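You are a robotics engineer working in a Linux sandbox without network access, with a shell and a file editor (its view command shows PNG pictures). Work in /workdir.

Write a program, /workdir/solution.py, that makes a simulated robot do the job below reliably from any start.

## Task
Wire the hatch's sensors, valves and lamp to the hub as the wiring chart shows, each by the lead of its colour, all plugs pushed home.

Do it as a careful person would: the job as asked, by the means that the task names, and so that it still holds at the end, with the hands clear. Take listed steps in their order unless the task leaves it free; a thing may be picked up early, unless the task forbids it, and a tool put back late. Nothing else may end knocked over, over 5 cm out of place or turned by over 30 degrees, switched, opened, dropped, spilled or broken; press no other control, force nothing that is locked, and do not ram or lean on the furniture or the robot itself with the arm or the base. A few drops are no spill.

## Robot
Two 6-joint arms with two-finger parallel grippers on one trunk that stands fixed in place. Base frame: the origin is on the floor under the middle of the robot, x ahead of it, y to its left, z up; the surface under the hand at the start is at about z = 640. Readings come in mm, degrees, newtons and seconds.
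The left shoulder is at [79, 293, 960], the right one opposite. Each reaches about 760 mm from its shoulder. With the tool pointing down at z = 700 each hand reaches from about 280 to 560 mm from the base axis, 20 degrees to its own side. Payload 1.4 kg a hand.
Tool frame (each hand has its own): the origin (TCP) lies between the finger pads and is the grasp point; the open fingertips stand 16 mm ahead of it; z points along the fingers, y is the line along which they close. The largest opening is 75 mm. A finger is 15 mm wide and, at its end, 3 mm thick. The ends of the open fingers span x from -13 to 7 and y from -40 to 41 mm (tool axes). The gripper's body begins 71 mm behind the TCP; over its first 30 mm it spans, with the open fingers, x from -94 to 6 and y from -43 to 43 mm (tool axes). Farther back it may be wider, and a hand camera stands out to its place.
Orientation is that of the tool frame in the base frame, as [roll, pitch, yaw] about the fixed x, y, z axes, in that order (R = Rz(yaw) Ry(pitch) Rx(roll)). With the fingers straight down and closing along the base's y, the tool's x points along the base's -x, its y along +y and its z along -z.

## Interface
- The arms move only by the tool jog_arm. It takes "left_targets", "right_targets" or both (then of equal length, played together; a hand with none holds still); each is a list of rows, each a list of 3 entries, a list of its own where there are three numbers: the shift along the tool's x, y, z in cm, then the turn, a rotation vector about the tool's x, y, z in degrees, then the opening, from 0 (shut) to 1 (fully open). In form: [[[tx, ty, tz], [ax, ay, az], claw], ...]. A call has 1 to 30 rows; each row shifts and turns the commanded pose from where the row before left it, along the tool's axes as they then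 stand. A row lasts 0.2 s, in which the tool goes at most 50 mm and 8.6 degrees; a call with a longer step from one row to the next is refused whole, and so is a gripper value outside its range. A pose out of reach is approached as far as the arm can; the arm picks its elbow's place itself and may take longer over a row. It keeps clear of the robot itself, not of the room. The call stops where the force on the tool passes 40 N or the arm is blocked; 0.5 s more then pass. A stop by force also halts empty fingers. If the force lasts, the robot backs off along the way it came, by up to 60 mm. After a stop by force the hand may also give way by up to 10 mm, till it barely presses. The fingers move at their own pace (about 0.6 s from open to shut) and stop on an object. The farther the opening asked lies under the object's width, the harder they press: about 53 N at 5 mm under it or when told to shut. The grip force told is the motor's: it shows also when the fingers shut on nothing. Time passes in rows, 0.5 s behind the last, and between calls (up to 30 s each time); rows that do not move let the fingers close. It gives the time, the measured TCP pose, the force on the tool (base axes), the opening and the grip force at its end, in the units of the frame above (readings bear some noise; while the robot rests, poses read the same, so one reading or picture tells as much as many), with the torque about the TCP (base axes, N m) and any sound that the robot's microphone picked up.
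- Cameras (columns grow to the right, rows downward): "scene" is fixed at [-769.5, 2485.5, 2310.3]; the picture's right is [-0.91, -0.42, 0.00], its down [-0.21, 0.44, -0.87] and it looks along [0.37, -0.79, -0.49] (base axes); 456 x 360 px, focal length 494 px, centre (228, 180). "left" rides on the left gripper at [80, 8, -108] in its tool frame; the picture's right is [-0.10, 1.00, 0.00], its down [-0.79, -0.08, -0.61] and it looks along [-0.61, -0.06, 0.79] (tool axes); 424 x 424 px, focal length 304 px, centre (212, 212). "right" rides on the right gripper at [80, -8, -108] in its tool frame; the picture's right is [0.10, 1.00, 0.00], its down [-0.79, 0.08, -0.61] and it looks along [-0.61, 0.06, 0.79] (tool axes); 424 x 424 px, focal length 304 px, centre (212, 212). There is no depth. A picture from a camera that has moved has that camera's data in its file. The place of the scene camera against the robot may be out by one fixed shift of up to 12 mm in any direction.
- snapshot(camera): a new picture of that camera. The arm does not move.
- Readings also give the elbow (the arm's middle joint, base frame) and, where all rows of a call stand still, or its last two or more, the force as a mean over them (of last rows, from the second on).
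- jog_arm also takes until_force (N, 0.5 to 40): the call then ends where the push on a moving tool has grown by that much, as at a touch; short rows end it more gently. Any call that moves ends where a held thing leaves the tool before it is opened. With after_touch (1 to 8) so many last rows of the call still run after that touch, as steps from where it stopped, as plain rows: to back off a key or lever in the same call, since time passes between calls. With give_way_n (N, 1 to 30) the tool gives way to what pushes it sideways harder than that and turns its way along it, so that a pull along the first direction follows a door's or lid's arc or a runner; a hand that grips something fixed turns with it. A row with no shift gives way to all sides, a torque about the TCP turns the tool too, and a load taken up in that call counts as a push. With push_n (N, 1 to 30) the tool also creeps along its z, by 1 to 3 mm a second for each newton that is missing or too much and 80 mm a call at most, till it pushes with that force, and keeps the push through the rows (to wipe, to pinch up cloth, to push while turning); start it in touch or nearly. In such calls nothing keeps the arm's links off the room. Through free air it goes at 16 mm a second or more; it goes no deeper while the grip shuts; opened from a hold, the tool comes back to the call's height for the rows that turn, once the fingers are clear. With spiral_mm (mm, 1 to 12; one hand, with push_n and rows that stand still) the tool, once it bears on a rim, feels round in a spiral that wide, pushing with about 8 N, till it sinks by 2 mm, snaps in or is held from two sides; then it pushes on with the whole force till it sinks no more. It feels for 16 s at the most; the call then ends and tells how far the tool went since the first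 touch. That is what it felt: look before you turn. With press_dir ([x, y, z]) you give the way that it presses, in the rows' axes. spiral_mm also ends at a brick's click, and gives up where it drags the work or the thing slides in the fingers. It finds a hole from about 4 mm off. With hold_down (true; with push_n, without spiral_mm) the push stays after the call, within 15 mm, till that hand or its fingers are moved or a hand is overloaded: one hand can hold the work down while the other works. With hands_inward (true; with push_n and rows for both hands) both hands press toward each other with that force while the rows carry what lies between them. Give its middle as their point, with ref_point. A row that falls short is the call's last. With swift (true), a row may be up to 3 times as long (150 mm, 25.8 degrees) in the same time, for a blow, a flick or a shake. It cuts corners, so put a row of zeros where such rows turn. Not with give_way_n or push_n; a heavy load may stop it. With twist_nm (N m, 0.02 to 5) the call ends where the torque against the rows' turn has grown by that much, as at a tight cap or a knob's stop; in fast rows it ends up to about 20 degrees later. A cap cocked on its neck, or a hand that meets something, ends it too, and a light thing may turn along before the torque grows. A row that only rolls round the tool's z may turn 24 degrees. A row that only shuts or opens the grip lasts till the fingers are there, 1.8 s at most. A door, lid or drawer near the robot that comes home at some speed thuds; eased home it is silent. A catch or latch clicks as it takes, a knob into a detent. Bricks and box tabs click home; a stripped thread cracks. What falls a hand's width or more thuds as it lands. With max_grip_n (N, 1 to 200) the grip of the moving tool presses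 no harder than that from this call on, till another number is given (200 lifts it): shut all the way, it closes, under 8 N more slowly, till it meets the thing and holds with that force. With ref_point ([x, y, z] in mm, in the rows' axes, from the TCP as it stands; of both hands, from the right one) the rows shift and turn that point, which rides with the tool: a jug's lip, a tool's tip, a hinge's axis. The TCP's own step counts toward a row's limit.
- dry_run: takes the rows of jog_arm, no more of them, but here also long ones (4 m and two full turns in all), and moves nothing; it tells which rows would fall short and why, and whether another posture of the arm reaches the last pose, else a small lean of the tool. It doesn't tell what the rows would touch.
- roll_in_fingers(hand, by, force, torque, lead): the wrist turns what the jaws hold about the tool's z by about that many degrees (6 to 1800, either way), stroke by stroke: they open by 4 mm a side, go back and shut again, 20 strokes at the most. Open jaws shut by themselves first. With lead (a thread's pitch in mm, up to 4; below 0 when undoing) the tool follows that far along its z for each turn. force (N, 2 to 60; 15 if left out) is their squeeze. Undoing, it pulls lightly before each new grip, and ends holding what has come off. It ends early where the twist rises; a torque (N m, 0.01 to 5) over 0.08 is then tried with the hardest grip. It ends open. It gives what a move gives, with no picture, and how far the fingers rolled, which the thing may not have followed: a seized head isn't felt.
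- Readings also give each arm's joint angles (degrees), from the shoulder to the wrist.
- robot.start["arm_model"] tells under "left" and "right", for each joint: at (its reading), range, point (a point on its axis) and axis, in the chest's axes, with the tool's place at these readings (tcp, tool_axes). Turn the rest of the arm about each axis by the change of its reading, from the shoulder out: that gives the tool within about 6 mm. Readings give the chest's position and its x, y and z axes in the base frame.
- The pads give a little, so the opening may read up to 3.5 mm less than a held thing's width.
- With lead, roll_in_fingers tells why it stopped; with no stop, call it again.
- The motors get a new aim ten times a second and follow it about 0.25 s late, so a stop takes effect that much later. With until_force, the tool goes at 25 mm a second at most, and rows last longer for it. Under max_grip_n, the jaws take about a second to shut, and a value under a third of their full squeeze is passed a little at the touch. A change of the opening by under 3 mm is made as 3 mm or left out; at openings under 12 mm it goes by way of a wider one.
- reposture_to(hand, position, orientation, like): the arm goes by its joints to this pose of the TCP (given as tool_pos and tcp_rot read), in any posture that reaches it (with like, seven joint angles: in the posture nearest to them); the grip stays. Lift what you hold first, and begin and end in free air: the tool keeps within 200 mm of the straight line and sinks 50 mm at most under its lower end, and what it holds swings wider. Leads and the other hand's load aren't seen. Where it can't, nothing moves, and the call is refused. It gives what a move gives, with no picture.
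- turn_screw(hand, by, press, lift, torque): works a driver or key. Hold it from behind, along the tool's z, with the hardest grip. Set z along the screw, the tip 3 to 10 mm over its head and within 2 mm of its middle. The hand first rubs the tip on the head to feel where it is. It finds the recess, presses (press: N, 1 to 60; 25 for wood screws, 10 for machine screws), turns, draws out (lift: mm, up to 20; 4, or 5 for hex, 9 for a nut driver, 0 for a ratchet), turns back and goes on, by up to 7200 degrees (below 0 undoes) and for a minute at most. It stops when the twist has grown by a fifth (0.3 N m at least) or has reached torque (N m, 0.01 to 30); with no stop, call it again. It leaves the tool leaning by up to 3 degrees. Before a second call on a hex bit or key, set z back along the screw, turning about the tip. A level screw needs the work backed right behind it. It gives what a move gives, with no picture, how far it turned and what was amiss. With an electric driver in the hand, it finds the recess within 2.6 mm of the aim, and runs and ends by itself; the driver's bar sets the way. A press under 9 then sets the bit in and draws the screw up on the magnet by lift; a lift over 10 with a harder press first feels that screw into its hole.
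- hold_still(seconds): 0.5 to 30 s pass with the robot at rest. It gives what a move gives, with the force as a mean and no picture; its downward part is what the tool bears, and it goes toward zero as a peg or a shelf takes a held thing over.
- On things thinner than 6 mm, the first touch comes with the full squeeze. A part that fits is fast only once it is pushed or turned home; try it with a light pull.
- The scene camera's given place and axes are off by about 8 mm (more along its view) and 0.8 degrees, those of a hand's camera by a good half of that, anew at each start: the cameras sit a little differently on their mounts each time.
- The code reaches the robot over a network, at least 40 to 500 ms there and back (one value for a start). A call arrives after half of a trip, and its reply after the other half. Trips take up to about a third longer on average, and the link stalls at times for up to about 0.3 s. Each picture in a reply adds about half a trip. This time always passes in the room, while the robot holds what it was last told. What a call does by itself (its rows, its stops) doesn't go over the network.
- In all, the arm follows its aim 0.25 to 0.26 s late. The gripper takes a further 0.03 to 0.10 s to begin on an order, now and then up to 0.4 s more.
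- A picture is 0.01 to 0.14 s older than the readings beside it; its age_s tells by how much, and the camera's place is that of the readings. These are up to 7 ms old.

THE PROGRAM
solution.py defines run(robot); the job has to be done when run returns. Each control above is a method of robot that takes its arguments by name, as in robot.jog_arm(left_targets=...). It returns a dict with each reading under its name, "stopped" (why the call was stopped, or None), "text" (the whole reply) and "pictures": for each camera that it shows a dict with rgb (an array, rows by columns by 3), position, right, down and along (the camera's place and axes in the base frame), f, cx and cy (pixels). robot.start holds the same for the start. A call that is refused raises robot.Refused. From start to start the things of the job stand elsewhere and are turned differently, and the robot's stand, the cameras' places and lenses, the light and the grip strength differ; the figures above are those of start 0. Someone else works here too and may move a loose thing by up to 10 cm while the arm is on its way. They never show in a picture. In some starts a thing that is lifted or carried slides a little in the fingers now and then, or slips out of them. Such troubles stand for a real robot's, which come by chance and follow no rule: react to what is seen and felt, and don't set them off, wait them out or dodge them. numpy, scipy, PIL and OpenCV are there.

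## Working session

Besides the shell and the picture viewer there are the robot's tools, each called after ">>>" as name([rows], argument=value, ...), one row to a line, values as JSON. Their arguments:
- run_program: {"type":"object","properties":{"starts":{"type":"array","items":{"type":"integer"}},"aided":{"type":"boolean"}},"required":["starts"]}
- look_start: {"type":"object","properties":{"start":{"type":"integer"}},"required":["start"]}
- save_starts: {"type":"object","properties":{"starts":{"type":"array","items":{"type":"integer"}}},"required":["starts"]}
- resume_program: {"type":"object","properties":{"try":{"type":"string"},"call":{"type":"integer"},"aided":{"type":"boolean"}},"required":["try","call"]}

Start 0 reads:
time_s: 0.0
left_tool_pos: [352.7, 181.3, 945.9]
left_tcp_rot: [179.8, 0.6, 179.6]
left_ft_force: [0.5, 0.2, -0.6]
left_moment: [0.01, 0.01, -0.03]
left_gripper_width: 74.9
left_grasp_force: 0.0
left_joint angles: [19.7, 18.6, 0.0, 90.4, 70.5, 90.4, 19.2]
left_elbow: [158.1, 264.9, 1210.0]
right_tool_pos: [354.2, -175.7, 909.0]
right_tcp_rot: [179.5, 0.3, -179.5]
right_ft_force: [-0.6, -0.1, 0.0]
right_moment: [0.02, 0.02, 0.01]
right_gripper_width: 74.9
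right_grasp_force: 0.1
right_joint angles: [20.1, 20.7, 0.0, 96.3, 62.7, 89.6, 19.6]
right_elbow: [165.9, -260.8, 1207.0]
chest position: [0.1, -0.1, 959.9]
chest axes: [[1.0, 0.0, 0.0], [0.0, 1.0, 0.0], [0.0, 0.0, 1.0]]
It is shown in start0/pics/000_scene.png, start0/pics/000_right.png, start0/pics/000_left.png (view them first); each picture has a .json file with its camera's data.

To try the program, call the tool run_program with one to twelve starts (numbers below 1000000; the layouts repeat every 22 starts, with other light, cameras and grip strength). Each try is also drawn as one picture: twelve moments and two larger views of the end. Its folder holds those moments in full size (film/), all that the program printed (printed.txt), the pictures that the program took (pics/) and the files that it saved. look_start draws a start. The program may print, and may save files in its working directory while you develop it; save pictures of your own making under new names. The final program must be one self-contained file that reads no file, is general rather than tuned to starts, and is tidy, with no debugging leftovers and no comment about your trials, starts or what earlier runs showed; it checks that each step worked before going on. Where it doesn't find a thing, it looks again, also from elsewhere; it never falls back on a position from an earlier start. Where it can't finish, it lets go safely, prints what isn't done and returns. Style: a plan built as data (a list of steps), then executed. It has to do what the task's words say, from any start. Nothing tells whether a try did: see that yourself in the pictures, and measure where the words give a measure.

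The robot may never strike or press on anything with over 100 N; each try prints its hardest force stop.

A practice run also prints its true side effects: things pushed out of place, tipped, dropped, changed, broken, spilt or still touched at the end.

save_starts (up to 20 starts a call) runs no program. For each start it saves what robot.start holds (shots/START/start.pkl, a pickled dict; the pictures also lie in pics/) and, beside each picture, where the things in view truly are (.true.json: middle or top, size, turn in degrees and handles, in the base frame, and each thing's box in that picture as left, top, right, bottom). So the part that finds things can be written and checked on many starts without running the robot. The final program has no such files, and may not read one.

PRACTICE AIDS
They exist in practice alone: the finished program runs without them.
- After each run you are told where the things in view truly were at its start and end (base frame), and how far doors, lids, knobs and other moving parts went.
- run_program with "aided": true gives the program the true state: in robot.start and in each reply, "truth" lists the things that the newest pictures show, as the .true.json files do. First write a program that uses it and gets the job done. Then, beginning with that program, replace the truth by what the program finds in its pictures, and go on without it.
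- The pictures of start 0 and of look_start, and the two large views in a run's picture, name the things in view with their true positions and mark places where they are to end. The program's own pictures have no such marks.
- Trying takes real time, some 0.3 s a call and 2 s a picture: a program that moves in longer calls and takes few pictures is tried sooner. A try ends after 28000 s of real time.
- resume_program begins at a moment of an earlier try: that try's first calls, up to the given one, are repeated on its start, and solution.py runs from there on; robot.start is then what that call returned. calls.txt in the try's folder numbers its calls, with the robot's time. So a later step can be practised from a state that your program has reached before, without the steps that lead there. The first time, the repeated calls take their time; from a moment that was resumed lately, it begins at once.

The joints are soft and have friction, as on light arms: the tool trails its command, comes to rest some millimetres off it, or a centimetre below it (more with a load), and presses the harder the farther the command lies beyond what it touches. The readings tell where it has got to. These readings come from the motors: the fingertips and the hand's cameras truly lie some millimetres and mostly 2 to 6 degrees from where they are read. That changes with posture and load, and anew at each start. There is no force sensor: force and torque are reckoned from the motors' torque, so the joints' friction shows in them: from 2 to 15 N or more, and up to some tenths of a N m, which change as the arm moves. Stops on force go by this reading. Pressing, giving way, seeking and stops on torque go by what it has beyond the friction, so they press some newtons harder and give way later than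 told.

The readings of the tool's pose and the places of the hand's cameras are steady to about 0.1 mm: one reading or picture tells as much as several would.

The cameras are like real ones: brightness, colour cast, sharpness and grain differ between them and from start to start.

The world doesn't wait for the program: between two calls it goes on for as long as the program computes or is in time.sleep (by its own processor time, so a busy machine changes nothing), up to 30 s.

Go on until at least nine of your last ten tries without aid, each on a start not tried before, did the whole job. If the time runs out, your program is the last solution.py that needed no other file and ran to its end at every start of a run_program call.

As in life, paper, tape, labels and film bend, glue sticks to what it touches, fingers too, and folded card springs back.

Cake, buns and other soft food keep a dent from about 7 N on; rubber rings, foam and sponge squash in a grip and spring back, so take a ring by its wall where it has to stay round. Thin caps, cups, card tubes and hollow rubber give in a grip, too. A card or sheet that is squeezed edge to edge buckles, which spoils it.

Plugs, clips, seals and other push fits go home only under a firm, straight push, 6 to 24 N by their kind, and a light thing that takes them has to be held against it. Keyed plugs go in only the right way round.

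```bash
cd /workdir && ls -laR . | head -50 && cat start0/pics/*.json; nproc; free -g; python3 -c "import cv2, scipy, numpy; print(cv2.__version__, scipy.__version__, numpy.__version__)"; pip list 2>/dev/null
```

```text
.:
total 16
drwxr-xr-x  4 agent agent 4096 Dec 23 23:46 .
drwxr-xr-x 22 root  root  4096 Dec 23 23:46 ..
drwxr-xr-x  2 agent agent 4096 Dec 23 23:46 pics
drwxr-xr-x  3 agent agent 4096 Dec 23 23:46 start0

./pics:
total 8
drwxr-xr-x 2 agent agent 4096 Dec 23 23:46 .
drwxr-xr-x 4 agent agent 4096 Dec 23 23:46 ..

./start0:
total 12
drwxr-xr-x 3 agent agent 4096 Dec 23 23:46 .
drwxr-xr-x 4 agent agent 4096 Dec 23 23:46 ..
drwxr-xr-x 2 agent agent 4096 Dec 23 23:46 pics

./start0/pics:
total 724
drwxr-xr-x 2 agent agent   4096 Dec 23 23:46 .
drwxr-xr-x 3 agent agent   4096 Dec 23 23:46 ..
-rw-r--r-- 1 agent agent    197 Jan  1  1970 000_left.json
-rw-r--r-- 1 agent agent 228834 Jan  1  1970 000_left.png
-rw-r--r-- 1 agent agent    196 Jan  1  1970 000_right.json
-rw-r--r-- 1 agent agent 278872 Jan  1  1970 000_right.png
-rw-r--r-- 1 agent agent    199 Jan  1  1970 000_scene.json
-rw-r--r-- 1 agent agent 207041 Jan  1  1970 000_scene.png
{"position": [271.9, 188.6, 1053.6], "right": [0.1049, 0.9945, 0.0069], "down": [0.7804, -0.0867, 0.6193], "along": [0.6164, -0.0596, -0.7852], "f": 303.5, "cx": 212.0, "cy": 212.0, "age_s": 0.041}{"position": [273.5, -185.3, 1016.0], "right": [-0.1063, 0.9943, 0.0103], "down": [0.7836, 0.0775, 0.6165], "along": [0.6121, 0.0736, -0.7873], "f": 303.5, "cx": 212.0, "cy": 212.0, "age_s": 0.05}{"position": [-769.5, 2485.5, 2310.3], "right": [-0.9063, -0.4226, 0.0], "down": [-0.2056, 0.4409, -0.8737], "along": [0.3692, -0.7919, -0.4864], "f": 494.5, "cx": 228.0, "cy": 180.0, "age_s": 0.091}2
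               total        used        free      shared  buff/cache   available
Mem:               3           0           3           0           0           3
Swap:              0           0           0
4.12.0 1.16.1 2.3.5
```

View /workdir/start0/pics/000_scene.png

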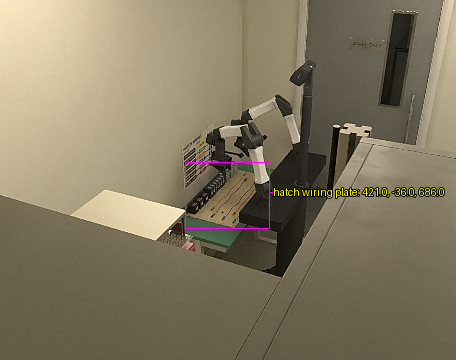

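View /workdir/start0/pics/000_right.png

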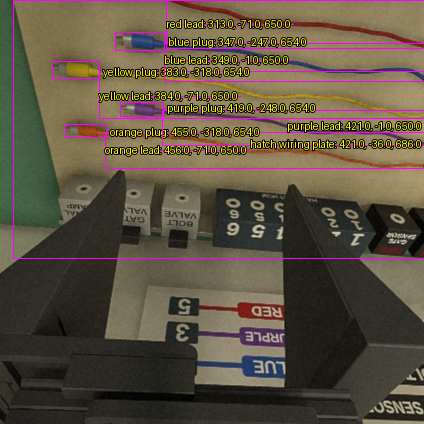

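View /workdir/start0/pics/000_left.png

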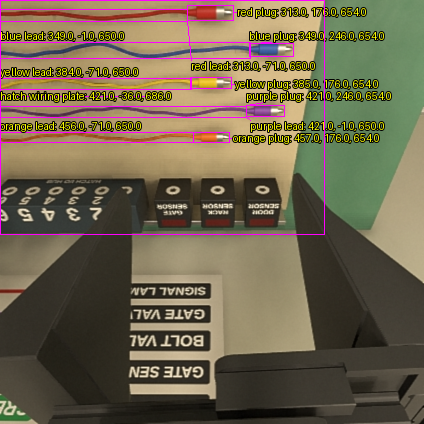

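>>> save_starts(starts=[0,1,2,3,4,5,6,7,8,9,10,11,12,13,14,15,16,17,18,19])

```text
shots/0: start.pkl, pics/000_scene.true.json, pics/000_right.true.json, pics/000_left.true.json
shots/1: start.pkl, pics/000_scene.true.json, pics/000_right.true.json, pics/000_left.true.json
shots/2: start.pkl, pics/000_scene.true.json, pics/000_right.true.json, pics/000_left.true.json
shots/3: start.pkl, pics/000_scene.true.json, pics/000_right.true.json, pics/000_left.true.json
shots/4: start.pkl, pics/000_scene.true.json, pics/000_right.true.json, pics/000_left.true.json
shots/5: start.pkl, pics/000_scene.true.json, pics/000_right.true.json, pics/000_left.true.json
shots/6: start.pkl, pics/000_scene.true.json, pics/000_right.true.json, pics/000_left.true.json
shots/7: start.pkl, pics/000_scene.true.json, pics/000_right.true.json, pics/000_left.true.json
shots/8: start.pkl, pics/000_scene.true.json, pics/000_right.true.json, pics/000_left.true.json
shots/9: start.pkl, pics/000_scene.true.json, pics/000_right.true.json, pics/000_left.true.json
shots/10: start.pkl, pics/000_scene.true.json, pics/000_right.true.json, pics/000_left.true.json
shots/11: start.pkl, pics/000_scene.true.json, pics/000_right.true.json, pics/000_left.true.json
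shots/12: start.pkl, pics/000_scene.true.json, pics/000_right.true.json, pics/000_left.true.json
shots/13: start.pkl, pics/000_scene.true.json, pics/000_right.true.json, pics/000_left.true.json
shots/14: start.pkl, pics/000_scene.true.json, pics/000_right.true.json, pics/000_left.true.json
shots/15: start.pkl, pics/000_scene.true.json, pics/000_right.true.json, pics/000_left.true.json
shots/16: start.pkl, pics/000_scene.true.json, pics/000_right.true.json, pics/000_left.true.json
shots/17: start.pkl, pics/000_scene.true.json, pics/000_right.true.json, pics/000_left.true.json
shots/18: start.pkl, pics/000_scene.true.json, pics/000_right.true.json, pics/000_left.true.json
shots/19: start.pkl, pics/000_scene.true.json, pics/000_right.true.json, pics/000_left.true.json
```

```bash
cd /workdir && mkdir -p dev && cat > dev/m.py <<'E'
import pickle, json, numpy as np, cv2
for s in range(20):
    d=pickle.load(open(f'shots/{s}/start.pkl','rb'))
    t=json.load(open(f'shots/{s}/pics/000_scene.true.json'))['things']
    t+=[x for x in json.load(open(f'shots/{s}/pics/000_left.true.json'))['things']]
    t+=[x for x in json.load(open(f'shots/{s}/pics/000_right.true.json'))['things']]
    seen=set()
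    print('==',s,d['left_tool_pos'],d['right_tool_pos'],d['chest position'], d['pictures']['left']['f'],d['pictures']['right']['f'])
    for x in sorted(t,key=lambda x:x['centre'][0]):
        k=(x['name'],tuple(x['centre']))
        if k in seen or 'lead' in x['name']: continue
        seen.add(k)
        print('   ',x['name'],x['centre'],x.get('size') if 'plug' not in x['name'] else '',x.get('yaw'))
    if s==0:
        for k,v in d.items():
            if k!='pictures': print(k,':',v)
E
python3 dev/m.py
```

```text
== 0 [352.7, 181.3, 945.9] [354.2, -175.7, 909.0] [0.1, -0.1, 959.9] 303.5 303.5
    red plug [313.0, 176.0, 654.0]  -1.0
    blue plug [347.0, -247.0, 654.0]  -178.0
    blue plug [349.0, 246.0, 654.0]  -176.0
    yellow plug [383.0, -318.0, 654.0]  -177.0
    yellow plug [385.0, 176.0, 654.0]  -180.0
    purple plug [419.0, -248.0, 654.0]  -177.0
    purple plug [421.0, 246.0, 654.0]  -180.0
    hatch wiring plate [421.0, -36.0, 686.0] [670.0, 340.0, 92.0] -90.0
    orange plug [455.0, -318.0, 654.0]  -177.0
    orange plug [457.0, 176.0, 654.0]  -180.0
stopped : None
text : time_s: 0.0
left_tool_pos: [352.7, 181.3, 945.9]
left_tcp_rot: [179.8, 0.6, 179.6]
left_ft_force: [0.5, 0.2, -0.6]
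left_moment: [0.01, 0.01, -0.03]
left_gripper_width: 74.9
left_grasp_force: 0.0
left_joint angles: [19.7, 18.6, 0.0, 90.4, 70.5, 90.4, 19.2]
left_elbow: [158.1, 264.9, 1210.0]
right_tool_pos: [354.2, -175.7, 909.0]
right_tcp_rot: [179.5, 0.3, -179.5]
right_ft_force: [-0.6, -0.1, 0.0]
right_moment: [0.02, 0.02, 0.01]
right_gripper_width: 74.9
right_grasp_force: 0.1
right_joint angles: [20.1, 20.7, 0.0, 96.3, 62.7, 89.6, 19.6]
right_elbow: [165.9, -260.8, 1207.0]
chest position: [0.1, -0.1, 959.9]
chest axes: [[1.0, 0.0, 0.0], [0.0, 1.0, 0.0], [0.0, 0.0, 1.0]]
time_s : 0.0
left_tool_pos : [352.7, 181.3, 945.9]
left_tcp_rot : [179.8, 0.6, 179.6]
left_ft_force : [0.5, 0.2, -0.6]
left_moment : [0.01, 0.01, -0.03]
left_gripper_width : 74.9
left_grasp_force : 0.0
left_joint angles : [19.7, 18.6, 0.0, 90.4, 70.5, 90.4, 19.2]
left_elbow : [158.1, 264.9, 1210.0]
right_tool_pos : [354.2, -175.7, 909.0]
right_tcp_rot : [179.5, 0.3, -179.5]
right_ft_force : [-0.6, -0.1, 0.0]
right_moment : [0.02, 0.02, 0.01]
right_gripper_width : 74.9
right_grasp_force : 0.1
right_joint angles : [20.1, 20.7, 0.0, 96.3, 62.7, 89.6, 19.6]
right_elbow : [165.9, -260.8, 1207.0]
chest position : [0.1, -0.1, 959.9]
chest axes : [[1.0, 0.0, 0.0], [0.0, 1.0, 0.0], [0.0, 0.0, 1.0]]
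arm_model : {'left': {'at': [19.66, 18.64, 0.0, 90.43, 70.48, 90.42, 19.24], 'range': [[-148.0, 173.0], [-88.0, 118.0], [0.0, 0.0], [2.0, 175.0], [-88.0, 88.0], [2.0, 178.0], [-118.0, 118.0]], 'point': [[60.0, 300.0, -40.9], [78.8, 293.2, 0.0], [78.8, 293.2, 0.0], [158.3, 264.9, 250.2], [394.8, 180.4, 226.8], [432.6, 166.9, 153.1], [395.7, 180.3, 117.5]], 'axis': [[0.0, 0.0, -1.0], [0.3364, 0.9417, 0.0], [0.0, 0.0, 0.0], [0.3364, 0.9417, 0.0], [0.3364, 0.9417, 0.0], [0.9417, -0.3364, 0.0078], [-0.0098, -0.0042, 0.9999]], 'slides': [False, False, False, False, False, False, False], 'tcp': [353.0, 181.2, -13.9], 'tool_axes': [[-0.9999, 0.0073, -0.0098], [0.0073, 1.0, 0.0043], [0.0098, 0.0042, -0.9999]]}, 'right': {'at': [20.08, 20.65, 0.0, 96.27, 62.66, 89.63, 19.56], 'range': [[-148.0, 173.0], [-88.0, 118.0], [0.0, 0.0], [2.0, 175.0], [-88.0, 88.0], [2.0, 178.0], [-118.0, 118.0]], 'point': [[60.0, -300.0, -40.9], [78.8, -293.1, 0.0], [78.8, -293.1, 0.0], [166.2, -261.2, 247.0], [396.9, -176.8, 189.6], [434.5, -163.1, 115.9], [397.6, -176.4, 80.3]], 'axis': [[0.0, 0.0, 1.0], [-0.3433, 0.9392, 0.0], [0.0, 0.0, 0.0], [-0.3433, 0.9392, 0.0], [-0.3433, 0.9392, 0.0], [-0.9392, -0.3432, -0.0072], [0.0046, 0.0086, -1.0]], 'slides': [False, False, False, False, False, False, False], 'tcp': [354.2, -175.7, -50.9], 'tool_axes': [[-1.0, -0.0091, -0.0046], [-0.0091, 0.9999, 0.0086], [0.0046, 0.0086, -1.0]]}}
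== 1 [317.5, 129.1, 1010.8] [314.5, -111.0, 979.4] [-0.0, 0.0, 960.0] 303.5 303.5
    green plug [257.0, -239.0, 654.0]  179.0
    green plug [276.0, 254.0, 654.0]  179.0
    blue plug [329.0, -242.0, 654.0]  180.0
    blue plug [348.0, 251.0, 654.0]  -178.0
    yellow plug [362.0, -313.0, 654.0]  -179.0
    yellow plug [381.0, 180.0, 654.0]  178.0
    purple plug [401.0, -245.0, 654.0]  -179.0
    purple plug [420.0, 249.0, 654.0]  178.0
    orange plug [434.0, -316.0, 654.0]  -179.0
    orange plug [453.0, 177.0, 654.0]  178.0
== 2 [330.2, 61.9, 910.3] [330.3, -274.3, 943.9] [0.1, -0.2, 960.1] 303.5 303.5
    green plug [260.0, 114.0, 654.0]  -178.0
    green plug [266.0, -379.0, 654.0]  -178.0
    blue plug [332.0, 115.0, 654.0]  -176.0
    blue plug [338.0, -378.0, 654.0]  -177.0
    yellow plug [369.0, 46.0, 654.0]  -179.0
    yellow plug [375.0, -448.0, 654.0]  -177.0
    purple plug [404.0, 116.0, 654.0]  -179.0
    purple plug [410.0, -377.0, 654.0]  -177.0
    orange plug [441.0, 47.0, 654.0]  -179.0
    orange plug [447.0, -447.0, 654.0]  -177.0
== 3 [275.1, -0.7, 960.3] [345.7, -287.9, 988.2] [0.0, -0.2, 960.3] 303.5 303.5
    green plug [287.0, 93.0, 654.0]  177.0
    red plug [318.0, 20.0, 654.0]  -4.0
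    blue plug [328.0, -404.0, 654.0]  179.0
    blue plug [359.0, 88.0, 654.0]  -180.0
    yellow plug [360.0, -476.0, 654.0]  179.0
    yellow plug [390.0, 16.0, 654.0]  177.0
    purple plug [400.0, -409.0, 654.0]  179.0
    purple plug [431.0, 84.0, 654.0]  177.0
    orange plug [432.0, -481.0, 654.0]  179.0
    orange plug [462.0, 12.0, 654.0]  177.0
== 4 [321.1, 92.7, 919.0] [356.3, -223.4, 939.2] [-0.0, 0.1, 959.9] 303.5 303.5
    green plug [215.0, -332.0, 654.0]  178.0
    green plug [242.0, 161.0, 654.0]  178.0
    blue plug [287.0, -336.0, 654.0]  179.0
    blue plug [314.0, 157.0, 654.0]  -179.0
    yellow plug [319.0, -407.0, 654.0]  180.0
    yellow plug [346.0, 85.0, 654.0]  177.0
    purple plug [359.0, -339.0, 654.0]  180.0
    purple plug [386.0, 153.0, 654.0]  177.0
    orange plug [391.0, -411.0, 654.0]  180.0
    orange plug [418.0, 81.0, 654.0]  177.0
== 5 [270.2, 40.8, 969.4] [302.5, -254.5, 997.4] [-0.0, 0.0, 959.9] 303.5 303.5
    green plug [300.0, -393.0, 654.0]  180.0
    green plug [314.0, 100.0, 654.0]  179.0
    blue plug [372.0, -395.0, 654.0]  -179.0
    blue plug [386.0, 98.0, 654.0]  -178.0
    yellow plug [406.0, -466.0, 654.0]  -179.0
    yellow plug [420.0, 27.0, 654.0]  179.0
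    purple plug [444.0, -397.0, 654.0]  -179.0
    purple plug [458.0, 96.0, 654.0]  179.0
    orange plug [478.0, -468.0, 654.0]  -179.0
    orange plug [492.0, 25.0, 654.0]  179.0
== 6 [301.9, 253.8, 952.8] [271.4, -33.6, 933.0] [0.1, -0.3, 960.0] 303.5 303.5
    green plug [307.0, -119.0, 654.0]  -179.0
    green plug [310.0, 375.0, 654.0]  -180.0
    blue plug [379.0, -119.0, 654.0]  -178.0
    blue plug [382.0, 374.0, 654.0]  -177.0
    yellow plug [414.0, -190.0, 654.0]  -178.0
    yellow plug [418.0, 304.0, 654.0]  -180.0
    purple plug [451.0, -120.0, 654.0]  -178.0
    purple plug [454.0, 373.0, 654.0]  -180.0
    orange plug [486.0, -190.0, 654.0]  -178.0
    orange plug [490.0, 303.0, 654.0]  -180.0
== 7 [329.6, 221.5, 940.1] [324.6, -78.8, 924.0] [-0.0, 0.2, 959.8] 303.5 303.5
    green plug [301.0, -171.0, 654.0]  -175.0
    red plug [309.0, 254.0, 654.0]  3.0
    blue plug [341.0, 326.0, 654.0]  -173.0
    blue plug [373.0, -167.0, 654.0]  -174.0
    yellow plug [381.0, 258.0, 654.0]  -176.0
    yellow plug [413.0, -234.0, 654.0]  -174.0
    purple plug [413.0, 331.0, 654.0]  -176.0
    purple plug [445.0, -162.0, 654.0]  -173.0
    orange plug [453.0, 263.0, 654.0]  -176.0
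    orange plug [485.0, -229.0, 654.0]  -174.0
== 8 [304.7, 141.2, 977.1] [318.2, -100.9, 935.1] [0.1, -0.2, 960.0] 303.5 303.5
    green plug [256.0, -227.0, 654.0]  -179.0
    green plug [257.0, 266.0, 654.0]  -179.0
    blue plug [328.0, -227.0, 654.0]  -178.0
    blue plug [329.0, 266.0, 654.0]  -176.0
    yellow plug [364.0, -297.0, 654.0]  -177.0
    yellow plug [365.0, 196.0, 654.0]  -180.0
    purple plug [400.0, -228.0, 654.0]  -177.0
    purple plug [401.0, 266.0, 654.0]  -180.0
    orange plug [436.0, -298.0, 654.0]  -177.0
    orange plug [437.0, 196.0, 654.0]  -180.0
== 9 [322.1, 286.3, 984.9] [272.5, 9.9, 937.0] [0.1, -0.2, 960.0] 303.5 303.5
    green plug [302.0, -103.0, 654.0]  -175.0
    red plug [311.0, 322.0, 654.0]  3.0
    blue plug [343.0, 394.0, 654.0]  -173.0
    blue plug [374.0, -98.0, 654.0]  -174.0
    yellow plug [383.0, 327.0, 654.0]  -176.0
    yellow plug [414.0, -166.0, 654.0]  -174.0
    purple plug [415.0, 399.0, 654.0]  -176.0
    purple plug [446.0, -94.0, 654.0]  -174.0
    orange plug [455.0, 331.0, 654.0]  -176.0
    orange plug [486.0, -161.0, 654.0]  -174.0
== 10 [294.3, 161.5, 979.8] [300.2, -146.1, 972.1] [-0.1, -0.1, 960.0] 303.5 303.5
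    green plug [298.0, 261.0, 654.0]  -178.0
    green plug [304.0, -232.0, 654.0]  -178.0
    blue plug [370.0, 262.0, 654.0]  -175.0
    blue plug [376.0, -231.0, 654.0]  -177.0
    yellow plug [407.0, 193.0, 654.0]  -179.0
    yellow plug [413.0, -301.0, 654.0]  -176.0
    purple plug [442.0, 263.0, 654.0]  -179.0
    purple plug [448.0, -230.0, 654.0]  -176.0
    orange plug [479.0, 194.0, 654.0]  -179.0
    orange plug [485.0, -300.0, 654.0]  -176.0
== 11 [299.1, 144.8, 1003.4] [324.3, -81.0, 956.6] [0.0, 0.0, 960.1] 303.5 303.5
    green plug [301.0, -176.0, 654.0]  -179.0
    green plug [306.0, 317.0, 654.0]  -180.0
    blue plug [373.0, -177.0, 654.0]  -178.0
    blue plug [378.0, 316.0, 654.0]  -177.0
    yellow plug [409.0, -247.0, 654.0]  -178.0
    yellow plug [413.0, 246.0, 654.0]  180.0
    purple plug [445.0, -178.0, 654.0]  -178.0
    purple plug [450.0, 316.0, 654.0]  180.0
    orange plug [481.0, -248.0, 654.0]  -178.0
    orange plug [485.0, 245.0, 654.0]  180.0
== 12 [375.2, 123.4, 888.0] [330.1, -220.8, 914.4] [0.0, 0.0, 959.9] 303.5 303.5
    green plug [305.0, -315.0, 654.0]  -179.0
    green plug [311.0, 178.0, 654.0]  -180.0
    blue plug [377.0, -316.0, 654.0]  -178.0
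    blue plug [383.0, 178.0, 654.0]  -177.0
    yellow plug [413.0, -386.0, 654.0]  -178.0
    yellow plug [418.0, 107.0, 654.0]  180.0
    purple plug [449.0, -317.0, 654.0]  -178.0
    purple plug [455.0, 177.0, 654.0]  180.0
    orange plug [485.0, -387.0, 654.0]  -178.0
    orange plug [490.0, 107.0, 654.0]  180.0
== 13 [303.4, 138.6, 1017.1] [314.8, -116.8, 965.6] [0.0, 0.0, 960.1] 303.5 303.5
    red plug [253.0, 234.0, 654.0]  -2.0
    blue plug [278.0, -190.0, 654.0]  -179.0
    blue plug [291.0, 304.0, 654.0]  -178.0
    yellow plug [312.0, -261.0, 654.0]  -179.0
    yellow plug [325.0, 233.0, 654.0]  179.0
    purple plug [350.0, -192.0, 654.0]  -179.0
    hatch wiring plate [357.0, 20.0, 686.0] [670.0, 340.0, 92.0] -91.0
    purple plug [363.0, 302.0, 654.0]  179.0
    orange plug [384.0, -263.0, 654.0]  -179.0
    orange plug [397.0, 231.0, 654.0]  179.0
== 14 [331.2, 53.5, 931.4] [307.0, -248.3, 947.9] [-0.0, 0.1, 960.0] 303.5 303.5
    green plug [247.0, 151.0, 654.0]  177.0
    red plug [278.0, 79.0, 654.0]  -5.0
    blue plug [282.0, -346.0, 654.0]  178.0
    yellow plug [313.0, -419.0, 654.0]  178.0
    blue plug [319.0, 146.0, 654.0]  179.0
    yellow plug [350.0, 73.0, 654.0]  176.0
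    purple plug [354.0, -352.0, 654.0]  178.0
    orange plug [384.0, -424.0, 654.0]  178.0
    purple plug [391.0, 140.0, 654.0]  176.0
    orange plug [421.0, 68.0, 654.0]  176.0
== 15 [269.6, 53.4, 947.2] [334.8, -213.2, 986.1] [-0.1, -0.1, 960.1] 303.5 303.5
    green plug [254.0, 171.0, 654.0]  -179.0
    red plug [290.0, 101.0, 654.0]  0.0
    blue plug [326.0, 171.0, 654.0]  -176.0
    blue plug [326.0, -323.0, 654.0]  -178.0
    yellow plug [362.0, 101.0, 654.0]  -180.0
    yellow plug [362.0, -393.0, 654.0]  -177.0
    purple plug [398.0, 171.0, 654.0]  -180.0
    purple plug [398.0, -323.0, 654.0]  -177.0
    orange plug [434.0, 101.0, 654.0]  -180.0
    orange plug [434.0, -393.0, 654.0]  -177.0
== 16 [270.1, 50.4, 963.3] [331.1, -215.6, 981.6] [-0.1, -0.1, 960.0] 303.5 303.5
    green plug [245.0, 229.0, 654.0]  177.0
    red plug [275.0, 157.0, 654.0]  -5.0
    blue plug [281.0, -268.0, 654.0]  178.0
    yellow plug [312.0, -341.0, 654.0]  179.0
    blue plug [316.0, 224.0, 654.0]  180.0
    yellow plug [347.0, 152.0, 654.0]  176.0
    purple plug [353.0, -273.0, 654.0]  179.0
    orange plug [383.0, -346.0, 654.0]  179.0
    purple plug [388.0, 219.0, 654.0]  176.0
    orange plug [419.0, 146.0, 654.0]  176.0
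== 17 [311.3, 303.4, 984.4] [272.6, -6.8, 974.8] [-0.2, -0.0, 960.0] 303.5 303.5
    red plug [237.0, -195.0, 654.0]  180.0
    red plug [243.0, 299.0, 654.0]  -1.0
    blue plug [274.0, -125.0, 654.0]  -179.0
    blue plug [280.0, 368.0, 654.0]  -177.0
    yellow plug [309.0, -195.0, 654.0]  -178.0
    yellow plug [315.0, 298.0, 654.0]  180.0
    purple plug [346.0, -126.0, 654.0]  -178.0
    purple plug [352.0, 367.0, 654.0]  180.0
    orange plug [381.0, -196.0, 654.0]  -178.0
    orange plug [387.0, 297.0, 654.0]  180.0
== 18 [350.4, 187.6, 936.4] [371.2, -135.8, 917.4] [-0.2, 0.2, 960.1] 303.5 303.5
    green plug [303.0, 247.0, 654.0]  -177.0
    green plug [320.0, -246.0, 654.0]  -177.0
    blue plug [375.0, 250.0, 654.0]  -174.0
    blue plug [392.0, -244.0, 654.0]  -176.0
    yellow plug [414.0, 181.0, 654.0]  -178.0
    yellow plug [430.0, -312.0, 654.0]  -175.0
    purple plug [447.0, 252.0, 654.0]  -178.0
    purple plug [464.0, -241.0, 654.0]  -175.0
    orange plug [486.0, 183.0, 654.0]  -178.0
    orange plug [502.0, -310.0, 654.0]  -175.0
== 19 [275.2, 285.7, 966.1] [273.8, 2.7, 952.6] [0.0, -0.1, 959.9] 303.5 303.5
    green plug [262.0, 456.0, 654.0]  -178.0
    green plug [270.0, -37.0, 654.0]  -178.0
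    blue plug [334.0, 458.0, 654.0]  -175.0
    blue plug [342.0, -36.0, 654.0]  -177.0
    yellow plug [371.0, 388.0, 654.0]  -179.0
    yellow plug [379.0, -105.0, 654.0]  -176.0
    purple plug [406.0, 459.0, 654.0]  -179.0
    purple plug [414.0, -35.0, 654.0]  -176.0
    orange plug [443.0, 389.0, 654.0]  -179.0
    orange plug [451.0, -104.0, 654.0]  -176.0
```

```bash
cd /workdir && cat > dev/sheet.py <<'E'
import pickle, json, numpy as np, cv2
for g in range(4):
    rows=[]
    for s in range(g*5,g*5+5):
        d=pickle.load(open(f'shots/{s}/start.pkl','rb'))['pictures']
        sc=np.zeros((424,456,3),np.uint8); a=d['scene']['rgb']; sc[:a.shape[0],:a.shape[1]]=a[:424,:456]
        rows.append(np.hstack([d['left']['rgb'][::-1,::-1],d['right']['rgb'][::-1,::-1],sc]))
    cv2.imwrite(f'dev/sheet{g}.png',np.vstack(rows)[:,:,::-1])
E
python3 dev/sheet.py
```

```text
(no output)
```

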